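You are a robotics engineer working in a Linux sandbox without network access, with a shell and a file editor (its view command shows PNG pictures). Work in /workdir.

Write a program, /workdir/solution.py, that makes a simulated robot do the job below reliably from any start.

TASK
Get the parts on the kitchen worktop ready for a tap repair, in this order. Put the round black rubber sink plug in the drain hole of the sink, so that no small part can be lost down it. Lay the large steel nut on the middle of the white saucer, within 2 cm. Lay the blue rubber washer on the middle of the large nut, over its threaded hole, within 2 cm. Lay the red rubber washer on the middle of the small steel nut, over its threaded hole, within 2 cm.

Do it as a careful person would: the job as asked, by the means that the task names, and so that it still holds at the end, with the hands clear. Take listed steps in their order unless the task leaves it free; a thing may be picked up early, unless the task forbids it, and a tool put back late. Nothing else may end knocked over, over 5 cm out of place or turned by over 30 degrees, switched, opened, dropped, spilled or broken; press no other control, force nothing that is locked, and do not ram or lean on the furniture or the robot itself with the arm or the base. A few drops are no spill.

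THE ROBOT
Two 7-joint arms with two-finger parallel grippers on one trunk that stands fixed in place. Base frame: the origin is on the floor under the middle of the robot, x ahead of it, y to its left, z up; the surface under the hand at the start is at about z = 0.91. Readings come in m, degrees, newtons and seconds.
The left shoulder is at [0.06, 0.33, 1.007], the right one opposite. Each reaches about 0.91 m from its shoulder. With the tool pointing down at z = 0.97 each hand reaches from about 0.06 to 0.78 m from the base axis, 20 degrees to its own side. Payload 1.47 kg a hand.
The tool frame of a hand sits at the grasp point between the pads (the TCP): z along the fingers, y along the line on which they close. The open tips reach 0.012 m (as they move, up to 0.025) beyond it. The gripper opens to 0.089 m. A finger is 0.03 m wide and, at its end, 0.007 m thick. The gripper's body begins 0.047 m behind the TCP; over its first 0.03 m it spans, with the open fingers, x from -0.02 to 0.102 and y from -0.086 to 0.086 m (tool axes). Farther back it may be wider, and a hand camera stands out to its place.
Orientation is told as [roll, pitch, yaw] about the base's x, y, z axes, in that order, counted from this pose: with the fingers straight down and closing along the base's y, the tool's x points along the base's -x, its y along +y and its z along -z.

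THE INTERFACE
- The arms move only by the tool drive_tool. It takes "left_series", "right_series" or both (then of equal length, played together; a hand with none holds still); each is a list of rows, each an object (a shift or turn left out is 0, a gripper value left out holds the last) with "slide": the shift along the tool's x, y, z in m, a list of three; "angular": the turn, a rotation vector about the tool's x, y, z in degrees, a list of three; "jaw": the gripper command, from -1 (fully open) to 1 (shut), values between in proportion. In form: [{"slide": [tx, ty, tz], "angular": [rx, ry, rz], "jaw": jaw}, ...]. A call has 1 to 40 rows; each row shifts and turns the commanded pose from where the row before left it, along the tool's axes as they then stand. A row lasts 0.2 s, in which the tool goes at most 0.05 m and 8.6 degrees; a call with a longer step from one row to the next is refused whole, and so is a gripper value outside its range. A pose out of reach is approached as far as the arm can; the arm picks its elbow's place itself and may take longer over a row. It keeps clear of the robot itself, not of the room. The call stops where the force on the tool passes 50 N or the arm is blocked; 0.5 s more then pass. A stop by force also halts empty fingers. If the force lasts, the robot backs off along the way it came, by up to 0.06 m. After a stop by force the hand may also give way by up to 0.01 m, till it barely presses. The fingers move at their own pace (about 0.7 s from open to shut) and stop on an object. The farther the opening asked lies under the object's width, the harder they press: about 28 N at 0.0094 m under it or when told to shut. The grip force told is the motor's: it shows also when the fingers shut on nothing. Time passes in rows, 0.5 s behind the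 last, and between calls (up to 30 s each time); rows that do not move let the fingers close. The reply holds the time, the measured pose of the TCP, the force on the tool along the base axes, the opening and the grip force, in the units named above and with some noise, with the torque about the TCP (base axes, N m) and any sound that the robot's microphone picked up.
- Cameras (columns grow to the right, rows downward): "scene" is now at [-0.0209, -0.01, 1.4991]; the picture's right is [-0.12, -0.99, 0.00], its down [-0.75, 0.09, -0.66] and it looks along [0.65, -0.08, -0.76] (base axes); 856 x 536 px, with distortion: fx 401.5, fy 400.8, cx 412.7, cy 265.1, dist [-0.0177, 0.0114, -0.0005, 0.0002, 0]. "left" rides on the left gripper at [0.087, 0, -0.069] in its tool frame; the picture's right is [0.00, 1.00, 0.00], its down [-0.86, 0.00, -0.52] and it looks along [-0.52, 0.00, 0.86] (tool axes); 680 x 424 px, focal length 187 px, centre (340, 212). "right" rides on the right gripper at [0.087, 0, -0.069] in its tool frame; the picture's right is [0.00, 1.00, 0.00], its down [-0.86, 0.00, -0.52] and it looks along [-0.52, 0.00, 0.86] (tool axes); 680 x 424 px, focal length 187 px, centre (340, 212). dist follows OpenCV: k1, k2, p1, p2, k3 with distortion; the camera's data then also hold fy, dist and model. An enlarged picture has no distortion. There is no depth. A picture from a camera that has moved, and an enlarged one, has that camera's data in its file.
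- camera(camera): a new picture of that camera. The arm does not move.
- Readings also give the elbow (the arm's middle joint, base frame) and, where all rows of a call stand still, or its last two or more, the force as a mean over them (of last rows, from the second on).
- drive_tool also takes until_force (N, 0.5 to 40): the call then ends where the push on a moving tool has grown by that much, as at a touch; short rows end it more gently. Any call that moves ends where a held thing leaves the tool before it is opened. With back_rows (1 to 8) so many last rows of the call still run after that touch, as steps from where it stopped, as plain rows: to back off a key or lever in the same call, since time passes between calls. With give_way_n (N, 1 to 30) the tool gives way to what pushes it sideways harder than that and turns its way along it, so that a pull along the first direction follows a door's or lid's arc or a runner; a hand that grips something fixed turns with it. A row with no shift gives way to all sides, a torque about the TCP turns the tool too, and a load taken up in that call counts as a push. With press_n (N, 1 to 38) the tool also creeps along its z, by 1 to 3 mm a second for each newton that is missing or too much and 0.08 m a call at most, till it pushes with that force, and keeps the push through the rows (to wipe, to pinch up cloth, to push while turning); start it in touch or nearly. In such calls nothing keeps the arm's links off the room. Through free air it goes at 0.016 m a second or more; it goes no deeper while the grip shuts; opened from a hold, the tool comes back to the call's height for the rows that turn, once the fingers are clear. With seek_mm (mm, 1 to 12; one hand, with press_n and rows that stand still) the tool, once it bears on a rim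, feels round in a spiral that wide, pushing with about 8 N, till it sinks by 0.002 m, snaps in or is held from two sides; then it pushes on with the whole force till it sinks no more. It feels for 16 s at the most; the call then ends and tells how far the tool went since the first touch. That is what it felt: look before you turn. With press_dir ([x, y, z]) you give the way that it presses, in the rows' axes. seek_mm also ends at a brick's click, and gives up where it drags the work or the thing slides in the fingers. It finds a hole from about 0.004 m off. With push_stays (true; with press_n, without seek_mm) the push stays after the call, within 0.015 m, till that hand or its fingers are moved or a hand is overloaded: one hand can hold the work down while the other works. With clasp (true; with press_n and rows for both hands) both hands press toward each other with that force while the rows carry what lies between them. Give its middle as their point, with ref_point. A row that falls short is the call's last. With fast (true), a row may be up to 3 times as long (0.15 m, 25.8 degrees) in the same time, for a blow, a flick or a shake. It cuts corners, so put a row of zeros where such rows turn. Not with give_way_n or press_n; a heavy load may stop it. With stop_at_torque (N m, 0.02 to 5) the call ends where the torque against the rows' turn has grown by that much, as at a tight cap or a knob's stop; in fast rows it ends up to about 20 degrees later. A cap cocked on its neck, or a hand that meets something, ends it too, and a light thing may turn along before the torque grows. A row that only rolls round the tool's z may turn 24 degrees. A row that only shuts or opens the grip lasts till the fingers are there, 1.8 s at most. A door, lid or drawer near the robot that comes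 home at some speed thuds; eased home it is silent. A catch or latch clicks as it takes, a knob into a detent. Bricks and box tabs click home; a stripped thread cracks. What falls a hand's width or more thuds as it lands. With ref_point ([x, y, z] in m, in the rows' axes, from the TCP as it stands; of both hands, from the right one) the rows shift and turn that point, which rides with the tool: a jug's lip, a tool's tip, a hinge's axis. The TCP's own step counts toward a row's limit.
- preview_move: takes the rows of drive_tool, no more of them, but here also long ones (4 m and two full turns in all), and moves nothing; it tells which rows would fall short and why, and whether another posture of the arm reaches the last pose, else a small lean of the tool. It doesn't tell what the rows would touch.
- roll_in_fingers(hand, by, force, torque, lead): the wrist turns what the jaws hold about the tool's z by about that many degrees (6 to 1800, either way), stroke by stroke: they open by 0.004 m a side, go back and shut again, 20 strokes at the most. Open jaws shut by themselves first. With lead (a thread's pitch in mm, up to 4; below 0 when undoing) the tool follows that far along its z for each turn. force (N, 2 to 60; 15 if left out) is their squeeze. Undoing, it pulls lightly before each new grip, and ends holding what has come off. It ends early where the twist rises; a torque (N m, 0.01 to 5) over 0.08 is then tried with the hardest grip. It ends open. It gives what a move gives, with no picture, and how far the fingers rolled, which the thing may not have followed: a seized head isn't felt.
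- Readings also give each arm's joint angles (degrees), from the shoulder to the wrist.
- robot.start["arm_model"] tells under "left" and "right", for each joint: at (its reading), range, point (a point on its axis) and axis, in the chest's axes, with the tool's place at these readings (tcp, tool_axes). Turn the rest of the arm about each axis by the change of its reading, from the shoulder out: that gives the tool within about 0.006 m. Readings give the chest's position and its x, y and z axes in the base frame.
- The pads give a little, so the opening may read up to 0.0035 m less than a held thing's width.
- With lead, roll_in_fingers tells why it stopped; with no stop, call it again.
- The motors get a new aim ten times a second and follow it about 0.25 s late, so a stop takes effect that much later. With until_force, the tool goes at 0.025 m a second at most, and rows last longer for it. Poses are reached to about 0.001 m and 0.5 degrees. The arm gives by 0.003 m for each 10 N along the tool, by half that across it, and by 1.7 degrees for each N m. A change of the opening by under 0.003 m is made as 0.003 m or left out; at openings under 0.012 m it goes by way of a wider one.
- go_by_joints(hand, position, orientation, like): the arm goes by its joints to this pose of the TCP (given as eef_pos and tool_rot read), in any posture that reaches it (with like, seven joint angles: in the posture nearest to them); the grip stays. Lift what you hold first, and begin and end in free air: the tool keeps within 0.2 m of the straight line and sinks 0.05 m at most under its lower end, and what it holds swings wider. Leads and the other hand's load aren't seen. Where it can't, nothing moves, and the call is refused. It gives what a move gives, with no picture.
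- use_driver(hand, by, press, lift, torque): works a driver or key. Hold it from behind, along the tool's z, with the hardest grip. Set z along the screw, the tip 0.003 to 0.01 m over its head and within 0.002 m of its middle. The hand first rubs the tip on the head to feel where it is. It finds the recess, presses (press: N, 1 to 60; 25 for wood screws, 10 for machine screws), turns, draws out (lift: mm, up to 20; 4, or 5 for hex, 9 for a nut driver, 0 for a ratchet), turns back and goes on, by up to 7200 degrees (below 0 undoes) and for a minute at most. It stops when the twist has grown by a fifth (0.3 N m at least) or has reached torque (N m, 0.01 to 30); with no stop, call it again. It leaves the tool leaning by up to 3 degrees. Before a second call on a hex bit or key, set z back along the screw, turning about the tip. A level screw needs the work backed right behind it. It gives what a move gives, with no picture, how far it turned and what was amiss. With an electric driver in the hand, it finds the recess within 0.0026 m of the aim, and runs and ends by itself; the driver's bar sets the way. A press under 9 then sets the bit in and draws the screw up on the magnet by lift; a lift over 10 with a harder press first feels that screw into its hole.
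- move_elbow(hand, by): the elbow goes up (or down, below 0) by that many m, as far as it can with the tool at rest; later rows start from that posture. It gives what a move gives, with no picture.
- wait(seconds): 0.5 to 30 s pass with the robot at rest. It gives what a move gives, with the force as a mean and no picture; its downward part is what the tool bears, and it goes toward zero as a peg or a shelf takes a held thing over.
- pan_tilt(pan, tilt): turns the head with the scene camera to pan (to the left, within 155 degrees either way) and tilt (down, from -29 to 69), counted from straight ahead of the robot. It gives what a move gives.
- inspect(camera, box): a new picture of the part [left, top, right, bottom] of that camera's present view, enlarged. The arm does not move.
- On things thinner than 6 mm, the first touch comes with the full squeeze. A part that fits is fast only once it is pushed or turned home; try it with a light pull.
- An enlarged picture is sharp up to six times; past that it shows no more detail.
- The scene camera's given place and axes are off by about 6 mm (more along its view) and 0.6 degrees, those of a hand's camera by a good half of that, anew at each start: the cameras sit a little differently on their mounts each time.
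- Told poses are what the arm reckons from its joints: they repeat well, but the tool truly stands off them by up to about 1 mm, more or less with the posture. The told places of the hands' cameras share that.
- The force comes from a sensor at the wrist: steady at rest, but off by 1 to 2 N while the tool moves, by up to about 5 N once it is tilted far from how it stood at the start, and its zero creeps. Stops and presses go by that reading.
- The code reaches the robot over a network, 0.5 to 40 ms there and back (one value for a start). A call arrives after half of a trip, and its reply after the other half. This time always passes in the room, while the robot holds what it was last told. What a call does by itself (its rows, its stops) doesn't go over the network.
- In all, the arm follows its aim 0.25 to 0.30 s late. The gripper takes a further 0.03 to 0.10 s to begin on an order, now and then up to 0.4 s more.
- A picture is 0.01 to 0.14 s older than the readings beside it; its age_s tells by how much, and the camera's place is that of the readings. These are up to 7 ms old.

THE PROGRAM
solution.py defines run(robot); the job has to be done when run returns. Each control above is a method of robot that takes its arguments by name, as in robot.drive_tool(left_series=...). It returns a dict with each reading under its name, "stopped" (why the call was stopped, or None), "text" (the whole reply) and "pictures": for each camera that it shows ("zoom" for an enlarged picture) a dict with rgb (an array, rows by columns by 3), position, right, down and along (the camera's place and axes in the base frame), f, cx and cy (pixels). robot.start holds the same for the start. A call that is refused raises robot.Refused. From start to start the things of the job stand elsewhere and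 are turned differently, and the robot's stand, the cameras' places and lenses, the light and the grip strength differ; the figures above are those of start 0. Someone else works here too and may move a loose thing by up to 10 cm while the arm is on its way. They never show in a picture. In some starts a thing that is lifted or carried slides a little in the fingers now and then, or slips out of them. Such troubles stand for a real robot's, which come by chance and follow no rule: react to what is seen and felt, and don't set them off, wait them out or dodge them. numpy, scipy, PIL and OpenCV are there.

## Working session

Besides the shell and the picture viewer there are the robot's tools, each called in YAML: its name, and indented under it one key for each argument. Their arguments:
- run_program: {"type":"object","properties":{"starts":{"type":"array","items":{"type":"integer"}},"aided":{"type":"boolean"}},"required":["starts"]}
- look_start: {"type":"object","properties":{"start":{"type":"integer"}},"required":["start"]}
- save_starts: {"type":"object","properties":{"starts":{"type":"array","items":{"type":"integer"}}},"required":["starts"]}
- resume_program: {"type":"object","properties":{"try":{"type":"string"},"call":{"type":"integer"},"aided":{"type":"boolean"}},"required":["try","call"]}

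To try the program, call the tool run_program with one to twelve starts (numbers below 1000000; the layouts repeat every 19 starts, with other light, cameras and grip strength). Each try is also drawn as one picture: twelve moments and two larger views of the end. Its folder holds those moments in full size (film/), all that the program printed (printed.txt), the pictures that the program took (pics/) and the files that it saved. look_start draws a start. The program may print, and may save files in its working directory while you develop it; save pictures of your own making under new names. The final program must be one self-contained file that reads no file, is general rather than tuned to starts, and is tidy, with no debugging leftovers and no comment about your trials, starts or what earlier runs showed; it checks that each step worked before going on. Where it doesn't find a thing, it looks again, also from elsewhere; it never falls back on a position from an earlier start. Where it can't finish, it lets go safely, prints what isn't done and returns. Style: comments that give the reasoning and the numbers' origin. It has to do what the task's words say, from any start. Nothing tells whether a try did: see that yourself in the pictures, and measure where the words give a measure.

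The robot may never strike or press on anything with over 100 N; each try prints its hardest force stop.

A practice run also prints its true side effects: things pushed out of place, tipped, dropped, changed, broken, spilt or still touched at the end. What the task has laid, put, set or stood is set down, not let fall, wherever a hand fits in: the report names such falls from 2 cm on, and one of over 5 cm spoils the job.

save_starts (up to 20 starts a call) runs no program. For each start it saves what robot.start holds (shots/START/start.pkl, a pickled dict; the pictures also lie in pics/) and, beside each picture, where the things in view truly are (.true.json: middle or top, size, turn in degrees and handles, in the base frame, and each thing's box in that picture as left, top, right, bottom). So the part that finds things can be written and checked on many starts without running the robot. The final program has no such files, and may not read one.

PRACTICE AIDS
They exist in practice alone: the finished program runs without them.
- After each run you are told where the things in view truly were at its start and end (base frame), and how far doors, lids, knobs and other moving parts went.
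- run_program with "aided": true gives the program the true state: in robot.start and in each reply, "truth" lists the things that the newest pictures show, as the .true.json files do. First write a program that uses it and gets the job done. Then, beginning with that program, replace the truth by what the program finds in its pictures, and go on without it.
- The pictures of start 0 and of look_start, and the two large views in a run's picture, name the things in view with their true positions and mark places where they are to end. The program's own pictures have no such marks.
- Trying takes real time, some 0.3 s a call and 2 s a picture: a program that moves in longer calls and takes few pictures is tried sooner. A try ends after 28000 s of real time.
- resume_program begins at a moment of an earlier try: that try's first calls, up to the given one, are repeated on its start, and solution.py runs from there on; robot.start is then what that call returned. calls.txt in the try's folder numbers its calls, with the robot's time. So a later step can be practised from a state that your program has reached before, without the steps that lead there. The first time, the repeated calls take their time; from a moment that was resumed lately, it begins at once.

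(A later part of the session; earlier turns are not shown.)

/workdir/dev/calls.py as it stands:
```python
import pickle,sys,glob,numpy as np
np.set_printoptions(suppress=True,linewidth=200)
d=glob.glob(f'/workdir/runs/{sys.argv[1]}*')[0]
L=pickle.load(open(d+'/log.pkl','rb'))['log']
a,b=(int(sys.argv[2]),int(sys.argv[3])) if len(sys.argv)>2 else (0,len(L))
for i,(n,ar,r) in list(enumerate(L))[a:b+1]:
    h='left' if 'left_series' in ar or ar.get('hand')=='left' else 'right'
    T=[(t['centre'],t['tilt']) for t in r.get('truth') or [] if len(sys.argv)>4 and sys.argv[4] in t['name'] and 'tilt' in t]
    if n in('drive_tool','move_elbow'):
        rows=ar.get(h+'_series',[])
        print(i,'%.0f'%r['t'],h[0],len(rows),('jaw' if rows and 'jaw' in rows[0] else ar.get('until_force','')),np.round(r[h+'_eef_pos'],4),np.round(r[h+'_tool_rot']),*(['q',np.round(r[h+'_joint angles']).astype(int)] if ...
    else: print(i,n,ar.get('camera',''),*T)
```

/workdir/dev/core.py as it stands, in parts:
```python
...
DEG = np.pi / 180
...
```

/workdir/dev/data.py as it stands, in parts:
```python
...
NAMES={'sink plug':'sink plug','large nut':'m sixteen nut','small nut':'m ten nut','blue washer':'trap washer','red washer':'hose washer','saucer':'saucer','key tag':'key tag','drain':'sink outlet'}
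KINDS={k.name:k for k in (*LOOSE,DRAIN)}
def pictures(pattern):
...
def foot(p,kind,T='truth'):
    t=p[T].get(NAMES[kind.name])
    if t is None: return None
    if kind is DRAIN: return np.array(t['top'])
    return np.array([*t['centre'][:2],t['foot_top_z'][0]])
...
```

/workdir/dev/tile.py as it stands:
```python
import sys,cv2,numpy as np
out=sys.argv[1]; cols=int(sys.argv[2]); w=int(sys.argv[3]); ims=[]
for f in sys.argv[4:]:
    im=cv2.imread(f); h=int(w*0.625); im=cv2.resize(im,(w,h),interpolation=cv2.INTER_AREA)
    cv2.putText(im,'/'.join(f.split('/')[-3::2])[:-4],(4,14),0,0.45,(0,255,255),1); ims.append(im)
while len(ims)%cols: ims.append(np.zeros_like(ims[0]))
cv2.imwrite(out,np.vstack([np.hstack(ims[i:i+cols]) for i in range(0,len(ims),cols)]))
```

run_program:
  starts: [200,201,202,203]
  aided: true

```text
start 200: the program ran to its end; ended at 294 s after 223 calls; force stops 0; side effects: none; picture: runs/015_start200/film.png
truly, at the start (base frame, m): sink plug middle [0.656, -0.083, 0.925], turned 63.0 degrees; sink outlet top [0.525, 0.345, 0.767], turned -90.0 degrees; m sixteen nut middle [0.501, -0.205, 0.916], turned -156.0 degrees; saucer middle [0.54, -0.328, 0.919], turned 154.0 degrees; trap washer middle [0.44, -0.286, 0.911], turned -86.0 degrees; hose washer middle [0.318, -0.239, 0.911], turned 130.0 degrees; m ten nut middle [0.514, -0.519, 0.914], turned 35.0 degrees; tap lever middle [0.623, 0.026, 1.064], turned to -0.0 degrees (shut 0.0, open 28.0); dish cloth middle [0.608, 0.105, 0.997], its own corners [[0.633, 0.07, 0.944], [0.598, 0.156, 0.957], [0.579, 0.151, 0.958], [0.611, 0.064, 0.945]], 20% lying open; dishwasher start key middle [0.248, -0.315, 0.815], slid to -0.0 (shut 0.0, open 0.003); key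 tag middle [0.32, -0.56, 0.911], turned 0.0 degrees; kettle cord middle [0.747, -0.266, 0.945]
truly, at the end (base frame, m): sink plug middle [0.523, 0.344, 0.78], turned 125.0 degrees; sink outlet top [0.525, 0.345, 0.767], turned -90.0 degrees; m sixteen nut middle [0.541, -0.327, 0.921], turned -150.0 degrees; saucer middle [0.54, -0.328, 0.919], turned 154.0 degrees; trap washer middle [0.54, -0.327, 0.929], turned -86.0 degrees; hose washer middle [0.341, -0.179, 0.911], turned 135.0 degrees; m ten nut middle [0.514, -0.519, 0.914], turned 35.0 degrees; key tag middle [0.32, -0.56, 0.911], turned 0.0 degrees; tea towel middle [0.021, 0.615, 1.019], its own corners [[0.029, 0.648, 0.643], [0.017, 0.59, 0.647], [-0.019, 0.6, 1.242], [0.023, 0.649, 1.228]], 4% lying open; dishwasher start key middle [0.248, -0.315, 0.815], slid to -0.0 (shut 0.0, open 0.003); cutlery drawer middle [0.448, -0.74, 0.797], slid to 0.0 (shut 0.0, open 0.42); sponge middle [0.582, 0.6, 0.926]; kettle switch middle [0.58, -0.707, 0.948], turned to 0.0 degrees (shut 0.0, open 14.0)
truly, parts that move: tap lever turns from 0 (shut) to 28 (open) degrees: -0 at the start, -0 to -0 on the way, -0 at the end; dishwasher start key slides from 0 (shut) to 3 (open) mm: -0 at the start, -0 to -0 on the way, -0 at the end; kettle switch turns from 0 (shut) to 14 (open) degrees: 0 at the start, 0 to 0 on the way, 0 at the end; kettle lid turns from 0 (shut) to 82 (open) degrees: -0 at the start, -0 to -0 on the way, -0 at the end; cutlery drawer slides from 0 (shut) to 420 (open) mm: 0 at the start, 0 to 0 on the way, 0 at the end; soap pump slides from 0 (shut) to 13 (open) mm: -0 at the start, -0 to -0 on the way, -0 at the end; dishwasher door turns from 0 (shut) to 89 (open) degrees: 0 at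 the start, 0 to 0 on the way, 0 at the end; dishwasher eco key slides from 0 (shut) to 3 (open) mm: -0 at the start, -0 to -0 on the way, -0 at the end
Setback: it slipped out of the fingers.
The sink plug is on the drain, 0.002 m from its middle.
The large nut is on the saucer, 0.001 m from its middle.
The blue washer is on the large nut, 0.001 m from its middle.
Setback: it slipped out of the fingers.
Setback: the fingers missed the red washer.
Setback: the fingers missed the red washer.
Setback: the fingers missed the red washer.
Setback: the fingers missed the red washer.
Setback: the fingers missed the red washer.
Setback: the fingers missed the red washer.
Setback: the fingers missed the red washer.
Not done: the red washer is not on the small nut.
cpu 60 wall 375

start 201: the program ran to its end; ended at 259 s after 163 calls; force stops 0; side effects: none; picture: runs/015_start201/film.png
truly, at the start (base frame, m): sink plug middle [0.78, -0.046, 0.925], turned -125.0 degrees; sink outlet top [0.575, 0.295, 0.767], turned -90.0 degrees; m sixteen nut middle [0.329, -0.493, 0.916], turned -1.0 degrees; saucer middle [0.583, -0.391, 0.919], turned -8.0 degrees; trap washer middle [0.354, -0.234, 0.911], turned -29.0 degrees; hose washer middle [0.385, -0.595, 0.911], turned 133.0 degrees; m ten nut middle [0.478, -0.45, 0.914], turned -147.0 degrees; sponge middle [0.632, 0.55, 0.926]; key tag middle [0.37, -0.51, 0.911], turned 0.0 degrees; bottle cap middle [0.765, 0.55, 1.165], turned -48.0 degrees; washing-up liquid bottle middle [0.765, 0.55, 1.04], turned -48.0 degrees; dishwasher start key middle [0.298, -0.365, 0.815], slid to -0.0 (shut 0.0, open 0.003); dishwasher rinse key middle [0.298, -0.276, 0.835], slid to -0.0 (shut 0.0, open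 0.003); soap pump middle [0.841, 0.505, 1.125], slid to -0.0 (shut 0.0, open 0.013); dishwasher quick key middle [0.298, -0.238, 0.835], slid to -0.0 (shut 0.0, open 0.003); hand soap bottle middle [0.848, 0.524, 1.001], turned -20.0 degrees
truly, at the end (base frame, m): sink plug middle [0.574, 0.295, 0.78], turned -154.0 degrees; sink outlet top [0.575, 0.295, 0.767], turned -90.0 degrees; m sixteen nut middle [0.585, -0.39, 0.921], turned 17.0 degrees; saucer middle [0.583, -0.391, 0.919], turned -8.0 degrees; trap washer middle [0.585, -0.391, 0.929], turned -42.0 degrees; hose washer middle [0.479, -0.451, 0.919], turned 146.0 degrees; m ten nut middle [0.478, -0.45, 0.914], turned -147.0 degrees; key tag middle [0.37, -0.51, 0.911], turned 0.0 degrees; dishwasher start key middle [0.298, -0.365, 0.815], slid to -0.0 (shut 0.0, open 0.003); dishwasher rinse key middle [0.298, -0.276, 0.835], slid to -0.0 (shut 0.0, open 0.003); dishwasher quick key middle [0.298, -0.238, 0.835], slid to -0.0 (shut 0.0, open 0.003); dishwasher eco key middle [0.298, -0.2, 0.835], slid to -0.0 (shut 0.0, open 0.003); sponge middle [0.632, 0.55, 0.926]; cutlery drawer middle [0.498, -0.79, 0.797], slid to 0.0 (shut 0.0, open 0.42)
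truly, parts that move: dishwasher start key slides from 0 (shut) to 3 (open) mm: -0 at the start, -0 to -0 on the way, -0 at the end; dishwasher rinse key slides from 0 (shut) to 3 (open) mm: -0 at the start, -0 to -0 on the way, -0 at the end; soap pump slides from 0 (shut) to 13 (open) mm: -0 at the start, -0 to -0 on the way, -0 at the end; dishwasher quick key slides from 0 (shut) to 3 (open) mm: -0 at the start, -0 to -0 on the way, -0 at the end; dishwasher eco key slides from 0 (shut) to 3 (open) mm: -0 at the start, -0 to -0 on the way, -0 at the end; dishwasher power key slides from 0 (shut) to 3 (open) mm: -0 at the start, -0 to -0 on the way, -0 at the end; cutlery drawer slides from 0 (shut) to 420 (open) mm: 0 at the start, 0 to 0 on the way, 0 at the end; tap lever turns from 0 (shut) to 28 (open) degrees: -0 at the start, -0 to -0 on the way, -0 at the end
The sink plug is on the drain, 0.001 m from its middle.
The large nut is on the saucer, 0.002 m from its middle.
The blue washer is on the large nut, 0.001 m from its middle.
The red washer is on the small nut, 0.001 m from its middle.
cpu 39 wall 337

start 202: the program ran to its end; ended at 200 s after 143 calls; force stops 0; side effects: none; picture: runs/015_start202/film.png
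truly, at the start (base frame, m): sink plug middle [0.735, 0.205, 0.925], turned -30.0 degrees; sink outlet top [0.525, 0.445, 0.767], turned -90.0 degrees; m sixteen nut middle [0.375, -0.476, 0.916], turned -140.0 degrees; saucer middle [0.567, -0.277, 0.919], turned 173.0 degrees; trap washer middle [0.371, -0.102, 0.911], turned -92.0 degrees; hose washer middle [0.376, -0.352, 0.911], turned -159.0 degrees; m ten nut middle [0.299, -0.524, 0.914], turned 87.0 degrees; tap lever middle [0.623, 0.126, 1.064], turned to -0.0 degrees (shut 0.0, open 28.0); key tag middle [0.32, -0.494, 0.911], turned 0.0 degrees; dish cloth middle [0.608, 0.205, 0.997], its own corners [[0.633, 0.17, 0.944], [0.598, 0.256, 0.957], [0.579, 0.251, 0.958], [0.611, 0.164, 0.945]], 20% lying open; kettle lid middle [0.661, -0.539, 1.136], turned to -0.0 degrees (shut 0.0, open 82.0); dishwasher start key middle [0.248, -0.215, 0.815], slid to -0.0 (shut 0.0, open 0.003); kettle switch middle [0.58, -0.607, 0.948], turned to 0.0 degrees (shut 0.0, open 14.0); kettle middle [0.666, -0.564, 1.03], turned -78.0 degrees; kettle cord middle [0.747, -0.166, 0.945]; kettle base middle [0.66, -0.535, 0.921], turned -78.0 degrees
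truly, at the end (base frame, m): sink outlet top [0.525, 0.445, 0.767], turned -90.0 degrees; m sixteen nut middle [0.567, -0.277, 0.921], turned -144.0 degrees; saucer middle [0.567, -0.277, 0.919], turned 173.0 degrees; trap washer middle [0.565, -0.277, 0.929], turned -110.0 degrees; hose washer middle [0.299, -0.525, 0.919], turned 177.0 degrees; m ten nut middle [0.299, -0.524, 0.914], turned 87.0 degrees; key tag middle [0.32, -0.494, 0.911], turned 0.0 degrees; cutlery drawer middle [0.448, -0.64, 0.797], slid to 0.0 (shut 0.0, open 0.42); kettle switch middle [0.58, -0.607, 0.948], turned to 0.0 degrees (shut 0.0, open 14.0); sponge middle [0.582, 0.7, 0.926]; portion drawer middle [0.443, -0.64, 0.673], slid to 0.0 (shut 0.0, open 0.42); kettle middle [0.666, -0.564, 1.03], turned -78.0 degrees
truly, parts that move: tap lever turns from 0 (shut) to 28 (open) degrees: -0 at the start, -0 to -0 on the way, -0 at the end; kettle lid turns from 0 (shut) to 82 (open) degrees: -0 at the start, -0 to -0 on the way, -0 at the end; dishwasher start key slides from 0 (shut) to 3 (open) mm: -0 at the start, -0 to -0 on the way, -0 at the end; kettle switch turns from 0 (shut) to 14 (open) degrees: 0 at the start, 0 to 0 on the way, 0 at the end; cutlery drawer slides from 0 (shut) to 420 (open) mm: 0 at the start, 0 to 0 on the way, 0 at the end; soap pump slides from 0 (shut) to 13 (open) mm: -0 at the start, -0 to -0 on the way, -0 at the end; portion drawer slides from 0 (shut) to 420 (open) mm: 0 at the start, 0 to 0 on the way, 0 at the end; dishwasher door turns from 0 (shut) to 89 (open) degrees: 0 at the start, 0 to 0 on the way, 0 at the end
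The sink plug is on the drain, 0.001 m from its middle.
The large nut is on the saucer, 0.001 m from its middle.
The blue washer is on the large nut, 0.001 m from its middle.
The red washer is on the small nut, 0.001 m from its middle.
cpu 39 wall 270

start 203: the program ran to its end; ended at 208 s after 154 calls; force stops 0; side effects: none; picture: runs/015_start203/film.png
truly, at the start (base frame, m): sink plug middle [0.762, 0.093, 0.925], turned 35.0 degrees; sink outlet top [0.575, 0.345, 0.767], turned -90.0 degrees; m sixteen nut middle [0.587, -0.327, 0.916], turned 178.0 degrees; saucer middle [0.475, -0.524, 0.919], turned -93.0 degrees; trap washer middle [0.475, -0.341, 0.911], turned -54.0 degrees; hose washer middle [0.376, -0.305, 0.911], turned -1.0 degrees; m ten nut middle [0.386, -0.333, 0.914], turned -95.0 degrees; sponge middle [0.632, 0.6, 0.926]; key tag middle [0.37, -0.449, 0.911], turned 0.0 degrees; dishwasher rinse key middle [0.298, -0.226, 0.835], slid to -0.0 (shut 0.0, open 0.003); dishwasher quick key middle [0.298, -0.188, 0.835], slid to -0.0 (shut 0.0, open 0.003); dishwasher eco key middle [0.298, -0.15, 0.835], slid to -0.0 (shut 0.0, open 0.003); washing-up liquid bottle middle [0.765, 0.6, 1.04], turned -48.0 degrees; dishwasher start key middle [0.298, -0.315, 0.815], slid to -0.0 (shut 0.0, open 0.003); dishwasher power key middle [0.298, -0.107, 0.835], slid to -0.0 (shut 0.0, open 0.003); soap pump middle [0.841, 0.555, 1.125], slid to -0.0 (shut 0.0, open 0.013)
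truly, at the end (base frame, m): sink plug middle [0.577, 0.346, 0.78], turned 46.0 degrees; sink outlet top [0.575, 0.345, 0.767], turned -90.0 degrees; m sixteen nut middle [0.476, -0.525, 0.921], turned 130.0 degrees; saucer middle [0.475, -0.524, 0.919], turned -93.0 degrees; trap washer middle [0.475, -0.524, 0.929], turned -86.0 degrees; hose washer middle [0.386, -0.333, 0.919], turned 50.0 degrees; m ten nut middle [0.386, -0.333, 0.914], turned -95.0 degrees; key tag middle [0.37, -0.449, 0.911], turned 0.0 degrees; dishwasher start key middle [0.298, -0.315, 0.815], slid to -0.0 (shut 0.0, open 0.003); sponge middle [0.632, 0.6, 0.926]; dishwasher rinse key middle [0.298, -0.226, 0.835], slid to -0.0 (shut 0.0, open 0.003); dishwasher quick key middle [0.298, -0.188, 0.835], slid to -0.0 (shut 0.0, open 0.003); cutlery drawer middle [0.498, -0.74, 0.797], slid to 0.0 (shut 0.0, open 0.42); dishwasher eco key middle [0.298, -0.15, 0.835], slid to -0.0 (shut 0.0, open 0.003); washing-up liquid bottle middle [0.765, 0.6, 1.04], turned -48.0 degrees
truly, parts that move: dishwasher rinse key slides from 0 (shut) to 3 (open) mm: -0 at the start, -0 to -0 on the way, -0 at the end; dishwasher quick key slides from 0 (shut) to 3 (open) mm: -0 at the start, -0 to -0 on the way, -0 at the end; dishwasher eco key slides from 0 (shut) to 3 (open) mm: -0 at the start, -0 to -0 on the way, -0 at the end; dishwasher start key slides from 0 (shut) to 3 (open) mm: -0 at the start, -0 to -0 on the way, -0 at the end; dishwasher power key slides from 0 (shut) to 3 (open) mm: -0 at the start, -0 to -0 on the way, -0 at the end; soap pump slides from 0 (shut) to 13 (open) mm: -0 at the start, -0 to -0 on the way, -0 at the end; cutlery drawer slides from 0 (shut) to 420 (open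) mm: 0 at the start, 0 to 0 on the way, 0 at the end; tap lever turns from 0 (shut) to 28 (open) degrees: -0 at the start, -0 to -0 on the way, -0 at the end
The sink plug is on the drain, 0.002 m from its middle.
Setback: the large nut is not where it was seen.
The large nut is on the saucer, 0.001 m from its middle.
Setback: it slipped out of the fingers.
The blue washer is on the large nut, 0.002 m from its middle.
The red washer is on the small nut, 0.000 m from its middle.
cpu 44 wall 291
```

```bash
cd /workdir && python3 dev/calls.py 015_start200 108 150 hose | cut -c1-190; python3 dev/tile.py dev/t.png 4 450 $(ls runs/015_start200/pics/*zoom.png | tail -32 | head -12)
```

```text
108 inspect right ([0.318, -0.239, 0.911], 0)
109 inspect right ([0.318, -0.239, 0.911], 0)
110 167 r 1 10 [ 0.4411 -0.285   0.9748] [  0.  -0. 180.] w 0.0477 G 0.1 F [ 0.5 -0.3  0.2]  ([0.318, -0.239, 0.911], 0)
111 inspect right ([0.318, -0.239, 0.911], 0)
112 170 r 4 10 [ 0.4412 -0.2849  0.9396] [ -0.   0. 180.] w 0.0477 G 0.1 F [ 0.5 -0.4  0. ]  ([0.318, -0.239, 0.911], 0)
113 172 r 4 2.5 [ 0.4408 -0.2854  0.9336] [ -0.   0. 180.] w 0.0477 G 0.0 F [ 0.  -0.2  0.6]  the force on the tool changed by as much as  ([0.318, -0.239, 0.911], 0)
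114 173 r 1 jaw [ 0.4413 -0.2858  0.9348] [ -0.   0. 180.] w 0.036 G 11.8 F [ 0.2 -1.7  2.7]  ([0.318, -0.239, 0.911], 0)
115 174 r 1 10 [ 0.4411 -0.2846  0.9396] [ -0.   0. 180.] w 0.036 G 12.4 F [ 0.2 -0.2 -0.3]  ([0.318, -0.239, 0.911], 0)
116 176 r 4 10 [ 0.4412 -0.285   0.9756] [  0.   0. 180.] w 0.036 G 11.6 F [ 0.3 -0.5  0.5]  ([0.318, -0.239, 0.911], 0)
117 177 r 4  [ 0.52   -0.3268  0.9934] [  0.  -0. 180.] w 0.036 G 11.5 F [0.4 0.1 0. ]  ([0.318, -0.239, 0.911], 0)
118 inspect right ([0.318, -0.239, 0.911], 0)
119 inspect right ([0.318, -0.239, 0.911], 0)
120 inspect right ([0.318, -0.239, 0.911], 0)
121 181 r 3 10 [ 0.5414 -0.3262  0.9788] [ -0.   0. 180.] w 0.036 G 11.7 F [ 0.4 -0.3  0. ]  ([0.318, -0.239, 0.911], 0)
122 182 r 2 10 [ 0.5407 -0.3265  0.966 ] [ -0.   0. 180.] w 0.036 G 11.8 F [ 0.6 -0.4  0.1]  ([0.318, -0.239, 0.911], 0)
123 184 r 7 2.5 [ 0.5412 -0.3264  0.9521] [ -0.   0. 180.] w 0.036 G 12.3 F [ 0.5 -0.1  0.5]  the force on the tool changed by as much as  ([0.318, -0.239, 0.911], 0)
124 185 r 1 jaw [ 0.5411 -0.3264  0.952 ] [ -0.   0. 180.] w 0.0477 G 0.0 F [ 0.2 -0.1  0.2]  ([0.318, -0.239, 0.911], 0)
125 186 r 2 10 [ 0.5411 -0.3265  0.9658] [ -0.   0. 180.] w 0.0477 G 0.0 F [ 0.1 -0.5  0.1]  ([0.318, -0.239, 0.911], 0)
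126 188 r 3 10 [ 0.5415 -0.326   0.9915] [  0.   0. 180.] w 0.0477 G 0.0 F [ 0.5  0.  -0.3]  ([0.318, -0.239, 0.911], 0)
127 inspect right ([0.318, -0.239, 0.911], 0)
128 190 r 1 jaw [ 0.5413 -0.3261  0.9915] [  0.   0. 180.] w 0.0368 G 0.1 F [ 0.7 -0.1 -0.3]  ([0.318, -0.239, 0.911], 0)
129 192 r 9  [ 0.3177 -0.2427  0.9765] [   0.    0. -165.] w 0.0368 G 0.2 F [ 0.1 -0.5  0.3]  ([0.318, -0.239, 0.911], 0)
130 inspect right ([0.318, -0.239, 0.911], 0)
131 inspect right ([0.318, -0.239, 0.911], 0)
132 194 r 1 10 [ 0.3189 -0.2385  0.9767] [   0.    0. -165.] w 0.0368 G 0.1 F [ 0.1 -0.2 -0.2]  ([0.318, -0.239, 0.911], 0)
133 inspect right ([0.318, -0.239, 0.911], 0)
134 197 r 4 10 [ 0.3184 -0.2384  0.9404] [  -0.   -0. -165.] w 0.0368 G 0.1 F [ 0.2 -0.3  0. ]  ([0.318, -0.239, 0.911], 0)
135 199 r 4 2.5 [ 0.3188 -0.2383  0.935 ] [   0.   -0. -165.] w 0.0368 G 0.1 F [ 0.1 -0.3  0.4]  the force on the tool changed by as much as  ([0.318, -0.239, 0.911], 0)
136 200 r 1 jaw [ 0.319  -0.2383  0.9356] [   0.   -0. -165.] w 0.0237 G 9.8 F [ 0.4 -1.   1.9]  ([0.318, -0.239, 0.911], 0)
137 200 r 1 10 [ 0.3184 -0.2385  0.9397] [   0.   -0. -165.] w 0.0237 G 10.4 F [0.1 0.1 0.2]  ([0.317, -0.239, 0.915], 0)
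138 202 r 4 10 [ 0.3186 -0.2387  0.976 ] [   0.   -0. -165.] w 0.0237 G 0.5 F [ 0.4 -0.1 -0.3]  ([0.317, -0.239, 0.952], 0)
139 204 r 15  [ 0.3632 -0.1406  0.9772] [   0.   -0. -146.] w 0.0195 G 0.0 F [ 0.6 -0.3  0.1]  the held thing left the tool ([0.342, -0.184, 0.911], 0)
140 inspect right ([0.342, -0.184, 0.911], 0)
141 pan_tilt  ([0.342, -0.184, 0.911], 0)
142 camera scene ([0.342, -0.184, 0.911], 0)
143 inspect scene ([0.342, -0.184, 0.911], 0)
144 207 r 1 jaw [ 0.3633 -0.1405  0.9772] [  -0.   -0. -146.] w 0.0365 G 0.0 F [ 0.2 -0.5  0.1]  ([0.342, -0.184, 0.911], 0)
145 208 r 2  [ 0.3431 -0.1881  0.9764] [  -0.    0. -150.] w 0.0365 G 0.0 F [ 0.1 -0.3  0.3]  ([0.342, -0.184, 0.911], 0)
146 inspect right ([0.342, -0.184, 0.911], 0)
147 inspect right ([0.342, -0.184, 0.911], 0)
148 209 r 1 10 [ 0.3421 -0.1831  0.976 ] [   0.   -0. -150.] w 0.0365 G 0.0 F [ 0.1 -0.1  0. ]  ([0.342, -0.184, 0.911], 0)
149 inspect right ([0.342, -0.184, 0.911], 0)
150 212 r 4 10 [ 0.3418 -0.1832  0.9398] [   0.   -0. -150.] w 0.0365 G 0.2 F [ 0.1 -0.2 -0.2]  ([0.342, -0.184, 0.911], 0)
```

View /workdir/dev/t.png

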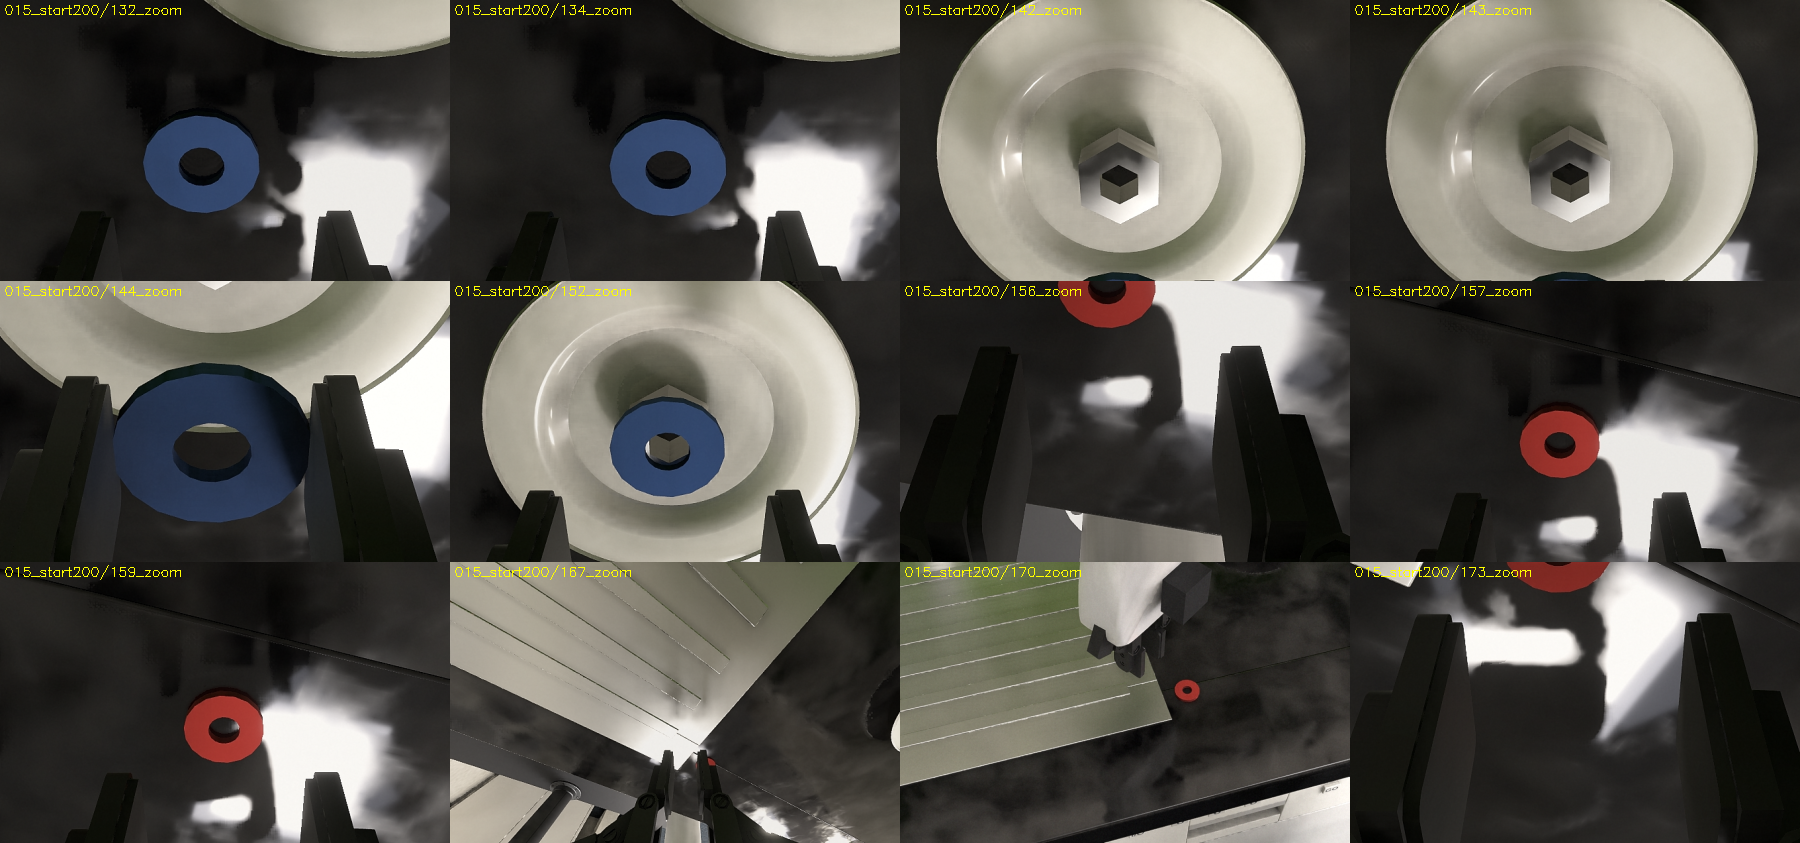

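```bash
cd /workdir && python3 dev/calls.py 015_start200 150 178 hose | grep -v inspect | cut -c1-150; echo; for r in 015_start200 015_start203 014_start190 014_start194 014_start198 014_start196; do echo $r; python3 dev/calls.py $r 0 300 zzz | grep -B4 'left the tool' | cut -c1-150; done
```

```text
150 212 r 4 10 [ 0.3418 -0.1832  0.9398] [   0.   -0. -150.] w 0.0365 G 0.2 F [ 0.1 -0.2 -0.2]  ([0.342, -0.184, 0.911], 0)
151 213 r 4 2.5 [ 0.3427 -0.1834  0.9369] [  -0.   -0. -150.] w 0.0365 G 0.1 F [ 0.4 -0.2  0.5]  the force on the tool changed by as much as  ([0.342,
152 215 r 1 jaw [ 0.343  -0.1829  0.9385] [  -0.    0. -150.] w 0.0195 G 0.6 F [-0.3  0.4  2.9]  ([0.342, -0.184, 0.911], 0)
153 216 r 1 jaw [ 0.3429 -0.1831  0.9369] [  -0.    0. -150.] w 0.0365 G 0.0 F [ 0.6 -0.7  1.2]  ([0.342, -0.184, 0.911], 0)
154 216 r 1 10 [ 0.3426 -0.183   0.94  ] [  -0.    0. -150.] w 0.0368 G 0.1 F [ 0.   0.  -0.2]  ([0.342, -0.184, 0.911], 0)
155 218 r 4 10 [ 0.3426 -0.1836  0.9764] [   0.    0. -150.] w 0.0368 G 0.1 F [ 0.2 -0.3  0. ]  ([0.342, -0.184, 0.911], 0)
156 219 r 1  [ 0.3425 -0.1834  0.9761] [  -0.    0. -150.] w 0.0368 G 0.0 F [ 0.3  0.1 -0.2]  ([0.342, -0.184, 0.911], 0)
159 221 r 1 10 [ 0.3427 -0.1824  0.976 ] [   0.    0. -150.] w 0.0368 G 0.1 F [ 0.1 -0.3 -0.2]  ([0.342, -0.184, 0.911], 0)
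161 224 r 4 10 [ 0.3428 -0.1832  0.9398] [  -0.    0. -150.] w 0.0368 G 0.0 F [ 0.1 -0.4  0. ]  ([0.342, -0.184, 0.911], 0)
162 225 r 4 2.5 [ 0.3427 -0.1833  0.9368] [  -0.    0. -150.] w 0.0368 G 0.0 F [ 0.1 -0.5  0.7]  the force on the tool changed by as much as  ([0.342,
163 226 r 1 jaw [ 0.3431 -0.1829  0.9385] [  -0.    0. -150.] w 0.0189 G 0.1 F [-0.3  0.3  3.5]  ([0.342, -0.184, 0.911], 0)
164 227 r 1 jaw [ 0.3421 -0.1828  0.9368] [   0.   -0. -150.] w 0.0368 G 0.1 F [ 0.8 -0.6  0.3]  ([0.342, -0.184, 0.911], 0)
165 228 r 1 10 [ 0.342  -0.1832  0.9402] [   0.   -0. -150.] w 0.0368 G 0.1 F [ 0.2 -0.3 -0.2]  ([0.342, -0.184, 0.911], 0)
166 230 r 4 10 [ 0.3421 -0.1828  0.9763] [   0.   -0. -150.] w 0.0368 G 0.1 F [ 0.1 -0.7  0. ]  ([0.342, -0.184, 0.911], 0)
167 231 r 1  [ 0.342  -0.1828  0.9762] [  -0.    0. -150.] w 0.0368 G 0.1 F [ 0.3 -0.8 -0.2]  ([0.342, -0.184, 0.911], 0)
170 233 r 1 10 [ 0.3429 -0.1834  0.9759] [  -0.    0. -150.] w 0.0368 G 0.0 F [ 0.3 -0.6  0.1]  ([0.342, -0.184, 0.911], 0)
172 235 r 4 10 [ 0.3422 -0.1834  0.9395] [  -0.    0. -150.] w 0.0368 G 0.1 F [ 0.2  0.1 -0.1]  ([0.342, -0.184, 0.911], 0)
173 236 r 4 2.5 [ 0.3423 -0.1835  0.9367] [  -0.    0. -150.] w 0.0368 G 0.0 F [ 0.2 -0.4  0.2]  the force on the tool changed by as much as  ([0.342,
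174 238 r 1 jaw [ 0.3427 -0.1829  0.9385] [  -0.    0. -150.] w 0.0195 G 0.1 F [0.2 0.1 3.1]  ([0.342, -0.184, 0.911], 0)
175 239 r 1 jaw [ 0.3429 -0.183   0.9368] [   0.   -0. -150.] w 0.0365 G 0.0 F [ 0.9 -0.7  1.8]  ([0.342, -0.183, 0.911], 0)
176 240 r 1 10 [ 0.3427 -0.183   0.9399] [   0.   -0. -150.] w 0.0368 G 0.2 F [ 0.5 -0.3 -0.3]  ([0.342, -0.183, 0.911], 0)
177 242 r 4 10 [ 0.3421 -0.1832  0.9762] [   0.   -0. -150.] w 0.0368 G 0.0 F [ 0.3 -0.1  0.1]  ([0.342, -0.183, 0.911], 0)
178 243 r 1  [ 0.3421 -0.1831  0.976 ] [   0.   -0. -150.] w 0.0368 G 0.0 F [ 0.4 -0.1  0.1]  ([0.342, -0.183, 0.911], 0)

015_start200
22 48 l 1 jaw [ 0.6521 -0.0832  0.9489] [ -1.  31. 179.] w 0.0147 G 24.0 F [-0.3 -0.9  0.5] 
23 49 l 1 10 [ 0.652  -0.0827  0.9529] [ -1.  31. 179.] w 0.0147 G 23.1 F [ 0.1 -0.1 -0.6] 
24 51 l 4 10 [ 0.6335 -0.0831  0.9843] [ -1.  31. 179.] w 0.0147 G 23.6 F [ 0.2 -0.2 -0.8] 
25 54 l 7  [ 0.4908 -0.0323  0.9886] [   6.   46. -161.] w 0.0147 G 23.3 F [ 0.  -0.2 -0.5] 
26 55 l 12  [0.4806 0.1023 0.9874] [   3.   46. -159.] w 0.0051 G 0.1 F [ 0.2  0.  -0.5]  the held thing left the tool
--
135 199 r 4 2.5 [ 0.3188 -0.2383  0.935 ] [   0.   -0. -165.] w 0.0368 G 0.1 F [ 0.1 -0.3  0.4]  the force on the tool changed by as much as 
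136 200 r 1 jaw [ 0.319  -0.2383  0.9356] [   0.   -0. -165.] w 0.0237 G 9.8 F [ 0.4 -1.   1.9] 
137 200 r 1 10 [ 0.3184 -0.2385  0.9397] [   0.   -0. -165.] w 0.0237 G 10.4 F [0.1 0.1 0.2] 
138 202 r 4 10 [ 0.3186 -0.2387  0.976 ] [   0.   -0. -165.] w 0.0237 G 0.5 F [ 0.4 -0.1 -0.3] 
139 204 r 15  [ 0.3632 -0.1406  0.9772] [   0.   -0. -146.] w 0.0195 G 0.0 F [ 0.6 -0.3  0.1]  the held thing left the tool
015_start203
103 149 r 4 2.5 [ 0.4751 -0.3418  0.9337] [  0.   0. 180.] w 0.0476 G 0.1 F [-0.1  0.6  0.4]  the force on the tool changed by as much as 
104 150 r 1 jaw [ 0.4753 -0.3417  0.935 ] [  0.   0. 180.] w 0.036 G 14.1 F [-0.8  0.1  2.4] 
105 151 r 1 10 [ 0.4747 -0.3418  0.9389] [  0.   0. 180.] w 0.036 G 13.7 F [ 0.1  0.5 -0.2] 
106 153 r 4 10 [ 0.4749 -0.3418  0.9752] [  0.   0. 180.] w 0.036 G 13.9 F [-0.1  0.2 -0.5] 
107 154 r 7  [ 0.4672 -0.4123  0.9827] [ -0.   0. 173.] w 0.03 G 0.1 F [-0.2  0.2  0. ]  the held thing left the tool
014_start190
102 135 r 4 10 [ 0.3349 -0.585   0.9403] [ -0.   0. 135.] w 0.0368 G 0.1 F [ 0.1 -0.1 -0.1] 
103 137 r 4 2.5 [ 0.3351 -0.5848  0.9343] [ -0.   0. 135.] w 0.0368 G 0.0 F [ 0.4 -0.1  0.5]  the force on the tool changed by as much as 
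104 138 r 1 jaw [ 0.3351 -0.5849  0.9351] [ -0.   0. 135.] w 0.0232 G 8.4 F [0.3 0.1 1.9] 
105 138 r 1 10 [ 0.3348 -0.5848  0.94  ] [  0.   0. 135.] w 0.0232 G 8.5 F [-0.2  0.1 -0.1] 
106 140 r 4 10 [ 0.3352 -0.5851  0.9599] [  0.   0. 135.] w 0.0188 G 0.0 F [ 0.2 -0.1 -0.1]  the held thing left the tool
014_start194
66 106 l 4 2.5 [0.5258 0.0993 0.9336] [  0.  -0. 150.] w 0.0477 G 0.0 F [-0.1  0.   0.3]  the force on the tool changed by as much as 
67 107 l 1 jaw [0.5262 0.099  0.9348] [  0.   0. 150.] w 0.0344 G 9.5 F [-0.7  0.3  2.7] 
68 108 l 1 10 [0.5258 0.0995 0.9396] [  0.  -0. 150.] w 0.0344 G 9.3 F [-0.6  0.2 -0.3] 
69 110 l 4 10 [0.5259 0.0996 0.9758] [  0.  -0. 150.] w 0.0344 G 9.3 F [-0.5  0.3 -0.2] 
70 111 l 8  [0.519  0.0311 0.9806] [ -0.  -0. 146.] w 0.0304 G 0.0 F [-0.9 -0.3 -0.2]  the held thing left the tool
014_start198
111 135 r 4 2.5 [ 0.2849 -0.5773  0.9347] [  0.  -0. 135.] w 0.0369 G 0.0 F [-0.3  0.2  0.1]  the force on the tool changed by as much as 
112 136 r 1 jaw [ 0.2851 -0.5775  0.9356] [  0.  -0. 135.] w 0.0232 G 9.8 F [ 0.2 -0.2  1.7] 
113 137 r 1 10 [ 0.2845 -0.5767  0.9394] [  0.  -0. 135.] w 0.0232 G 9.7 F [ 0.1  0.  -0.3] 
114 139 r 4 10 [ 0.2847 -0.5774  0.9759] [  0.  -0. 135.] w 0.0232 G 10.3 F [ 0.  -0.2 -0.1] 
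115 140 r 10  [ 0.297  -0.5023  0.9784] [  0.   0. 143.] w 0.0195 G 0.0 F [-0.2  0.1  0.1]  the held thing left the tool
014_start196
28 58 l 3 10 [0.5387 0.3563 0.8249] [  -0.  -24. -138.] w 0.0148 G 21.9 F [-0.2 -0.1 -0.1] 
29 59 l 2 10 [0.5351 0.3533 0.8145] [  -0.  -24. -138.] w 0.0148 G 21.9 F [-0.2 -0.2  0.7]  the force on the tool changed by as much as 
30 60 l 2  [0.5384 0.3566 0.8247] [  -0.  -24. -138.] w 0.0148 G 22.0 F [-0.6 -0.2 -0.3] 
31 66 l 14 10 [0.4766 0.3123 0.9171] [  -1.  -28. -118.] w 0.0148 G 21.1 F [-0.1 -0.3 -0.3] 
32 67 l 5  [0.4234 0.2583 0.9844] [   1.  -31. -104.] w 0.0056 G 0.1 F [-0.4 -0.2 -0.1]  the held thing left the tool
```

```bash
cd /workdir && cat > dev/sight.py <<'E'
"compare the logged sightings of aided runs with the truth"
import sys; sys.path.insert(0,'/workdir/dev')
from data import *
import collections
S=collections.defaultdict(list)
for p in pictures(sys.argv[1]):
    for _,n,around,reach,eye,s in p['queries']:
        k=KINDS[n]; t=foot(p,k,'T')
        if s is None:
            if t is not None and reach<=.03 : print('  miss',p['id'],n,reach,(t-around)*1000)
            continue
        f,turn,size,fit=s
        if t is None: print('  ?',p['id'],n,f,round(fit,2)); continue
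        if reach==.018: f=eye+(f-eye)/size
        e=(f-t)*1000; tag='held' if reach==.018 else 'head' if p['cam']=='scene' else 'close' if reach<=.06 else 'wide'
        if np.linalg.norm(e[:2])>(25 if tag=='head' else 6): print('  OFF',p['id'],n,tag,reach,e.round(),round(fit,2),round(size,3))
        else: S[n,tag].append([np.linalg.norm(e[:2]),e[2],fit,size,abs((turn/DEG-p['T'][NAMES[n]]['yaw']+30)%60-30)*bool(k.sides)])
for key in sorted(S):
    a=np.array(S[key]); print(key,len(a),'xy %.1f max %.1f | z %.1f..%.1f | fit %.2f min %.2f | size %.3f..%.3f | turn %.0f'%(a[:,0].mean(),a[:,0].max(),a[:,1].min(),a[:,1].max(),a[:,2].mean(),a[:,2].min(),a[:,3].min(),a[:,3].max(),a[:,4].max()))
E
python3 dev/sight.py 015; for i in 200 201 202 203; do cat runs/015_start$i/verb.txt | head -12; echo; done
```

```text
  OFF 015_200/035 small nut wide 0.17 [ -4. 559.   2.] 0.43 1.013
  miss 015_200/075 sink plug 0.018 [ -3.9678  -0.7307 -13.3114]
  miss 015_201/073 drain 0.03 [-0.0732  1.2886  0.    ]
  miss 015_201/075 sink plug 0.018 [-0.6337 -0.0849 -6.1577]
  miss 015_202/073 sink plug 0.018 [-1.4639 -0.2539 -1.0787]
  miss 015_203/062 sink plug 0.018 [ 0.5685  0.4666 -8.254 ]
  miss 015_203/082 large nut 0.03 [-38.6666 -54.6007   0.    ]
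('blue washer', 'close') 14 xy 0.8 max 1.4 | z -0.5..0.0 | fit 0.87 min 0.78 | size 1.013..1.013 | turn 0
('blue washer', 'head') 3 xy 5.8 max 9.0 | z 0.0..0.0 | fit 0.85 min 0.84 | size 1.013..1.039 | turn 0
('blue washer', 'held') 4 xy 2.0 max 2.6 | z 1.0..2.0 | fit 0.65 min 0.58 | size 1.013..1.026 | turn 0
('blue washer', 'wide') 2 xy 1.6 max 2.5 | z 0.0..0.0 | fit 0.86 min 0.81 | size 1.026..1.026 | turn 0
('drain', 'close') 7 xy 1.0 max 1.3 | z 0.0..0.0 | fit 0.57 min 0.43 | size 0.987..1.000 | turn 0
('drain', 'wide') 5 xy 0.7 max 1.2 | z 0.0..0.0 | fit 0.70 min 0.49 | size 0.987..1.000 | turn 0
('key tag', 'close') 3 xy 0.6 max 0.9 | z 0.0..0.0 | fit 0.73 min 0.71 | size 0.961..0.961 | turn 0
('key tag', 'head') 4 xy 5.7 max 8.4 | z 0.0..0.0 | fit 0.75 min 0.64 | size 0.961..0.987 | turn 0
('large nut', 'close') 20 xy 1.2 max 1.9 | z -0.5..0.0 | fit 0.77 min 0.54 | size 0.987..1.013 | turn 1
('large nut', 'head') 5 xy 5.6 max 7.8 | z 0.0..0.0 | fit 0.85 min 0.72 | size 1.000..1.039 | turn 1
('large nut', 'held') 4 xy 1.2 max 2.0 | z -2.9..0.8 | fit 0.77 min 0.59 | size 0.974..1.013 | turn 1
('red washer', 'close') 25 xy 0.7 max 1.1 | z 0.0..0.0 | fit 0.88 min 0.84 | size 1.000..1.013 | turn 0
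('red washer', 'head') 6 xy 4.5 max 8.1 | z 0.0..2.0 | fit 0.85 min 0.83 | size 1.013..1.026 | turn 0
('red washer', 'held') 3 xy 1.1 max 1.4 | z -0.5..0.5 | fit 0.68 min 0.60 | size 0.987..1.000 | turn 0
('saucer', 'close') 14 xy 1.4 max 2.0 | z 0.0..0.0 | fit 0.55 min 0.41 | size 0.987..1.000 | turn 0
('saucer', 'head') 4 xy 6.4 max 8.5 | z 0.0..0.0 | fit 0.64 min 0.62 | size 1.013..1.039 | turn 0
('sink plug', 'close') 27 xy 1.9 max 4.1 | z 0.0..8.0 | fit 0.76 min 0.56 | size 0.961..1.000 | turn 0
('sink plug', 'head') 1 xy 5.9 max 5.9 | z 0.0..0.0 | fit 0.59 min 0.59 | size 1.013..1.013 | turn 0
('sink plug', 'wide') 4 xy 1.4 max 1.9 | z 0.0..0.0 | fit 0.84 min 0.83 | size 0.987..1.000 | turn 0
('small nut', 'close') 8 xy 0.4 max 0.7 | z 0.0..0.0 | fit 0.90 min 0.88 | size 1.000..1.013 | turn 1
('small nut', 'head') 3 xy 5.8 max 8.1 | z 0.0..0.0 | fit 0.90 min 0.89 | size 1.000..1.026 | turn 1
  #3 l [-0.301  0.103  1.1  ] [0. 0. 0.] m 0.039
  #7 r [-0.301 -0.857  1.02 ] [0. 0. 0.] m 0.041
  #9 l [-0.049  0.     0.915] [0. 0. 0.] m 0.067
  #16 l [ 0.109 -0.434  0.984] [-0. 31.  1.] m 0.035
  #30 l [-0.029 -0.304  0.987] [26. 13. -0.] m 0.009
  #37 l [-0.024 -0.302  0.995] [24. 11. -0.] m 0.009
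  #46 l [-0.033 -0.286  0.99 ] [287.  16.  11.] m 0.031
  #57 l [-0.036  0.016  0.846] [336.  16.   0.] m 0.037
  #82 l [-0.305  0.095  1.02 ] [0. 0. 0.] m 0.039
  #85 r [-0.025 -0.555  0.98 ] [-7.  0.  0.] m 0.034
  #96 r [-0.006 -0.677  0.985] [0. 0. 0.] m 0.038
  #108 r [-0.085 -0.636  0.976] [0. 0. 0.] m 0.038

  #3 l [-0.289  0.069  1.02 ] [40.  0.  0.] m 0.035
  #6 r [-0.349 -0.811  1.02 ] [0. 0. 0.] m 0.041
  #10 l [-0.049  0.     0.915] [0. 0. 0.] m 0.066
  #36 l [-0.026 -0.37   1.034] [ 0. 20.  0.] m 0.069
  #40 l [ 0.152 -0.167  1.034] [300.  20.   0.] m 0.063
  #44 l [-0.294  0.065  1.02 ] [0. 0. 0.] m 0.037
  #48 r [ 0.187 -0.362  0.988] [268. -30.  19.] m 0.005
  #60 r [-0.001 -0.002  0.846] [240. -30.   0.] m 0.013
  #76 r [-0.25  -0.787  0.98 ] [330.   0.   0.] m 0.037
  #87 r [-0.021 -0.679  0.985] [348.   0.   0.] m 0.038
  #117 r [-0.179 -0.65   1.058] [0. 0. 0.] m 0.081
  #120 r [-0.218 -0.529  0.976] [15.  0.  0.] m 0.038

  #12 l [-0.304  0.078  1.02 ] [0. 0. 0.] m 0.041
  #15 r [-0.304 -0.962  1.02 ] [0. 0. 0.] m 0.041
  #19 l [-0.046 -0.017  0.915] [20.  0.  0.] m 0.067
  #43 l [-0.026 -0.37   1.034] [ 0. 20.  0.] m 0.073
  #47 l [ 0.183 -0.155  1.034] [280.  20.   0.] m 0.066
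  #49 l [ 0.207 -0.233  0.987] [302.   9.  -0.] m 0.036
  #60 l [-0.03   0.003  0.842] [354.   9.   0.] m 0.037
  #74 l [-0.305  0.075  1.02 ] [0. 0. 0.] m 0.041
  #77 r [-0.154 -0.919  0.98 ] [370.   0.   0.] m 0.034
  #88 r [ 0.013 -0.724  0.985] [6. 0. 0.] m 0.038
  #100 r [-0.157 -0.549  0.976] [30.  0.  0.] m 0.038
  #110 r [ 0.02  -0.725  0.993] [12.  0.  0.] m 0.038

  #3 r [-0.35  -0.864  1.02 ] [0. 0. 0.] m 0.041
  #7 l [-0.35   0.096  1.1  ] [0. 0. 0.] m 0.039
  #9 l [-0.049  0.     0.915] [0. 0. 0.] m 0.066
  #33 l [-0.026 -0.37   1.034] [ 0. 20.  0.] m 0.070
  #37 l [ 0.152 -0.167  1.034] [300.  20.   0.] m 0.063
  #39 l [ 0.188 -0.222  0.989] [322.  25. -25.] m 0.026
  #50 l [-0.038  0.017  0.849] [336.  25.   0.] m 0.038
  #64 l [-0.235  0.174  1.02 ] [0. 0. 0.] m 0.039
  #67 r [ 0.015 -0.679  0.98 ] [27.  0.  0.] m 0.034
  #75 r [-0.02  -0.741  0.98 ] [27.  0.  0.] m 0.038
  #86 r [-0.121 -0.873  0.985] [354.   0.   0.] m 0.038
  #98 r [-0.096 -0.695  0.976] [0. 0. 0.] m 0.038
```

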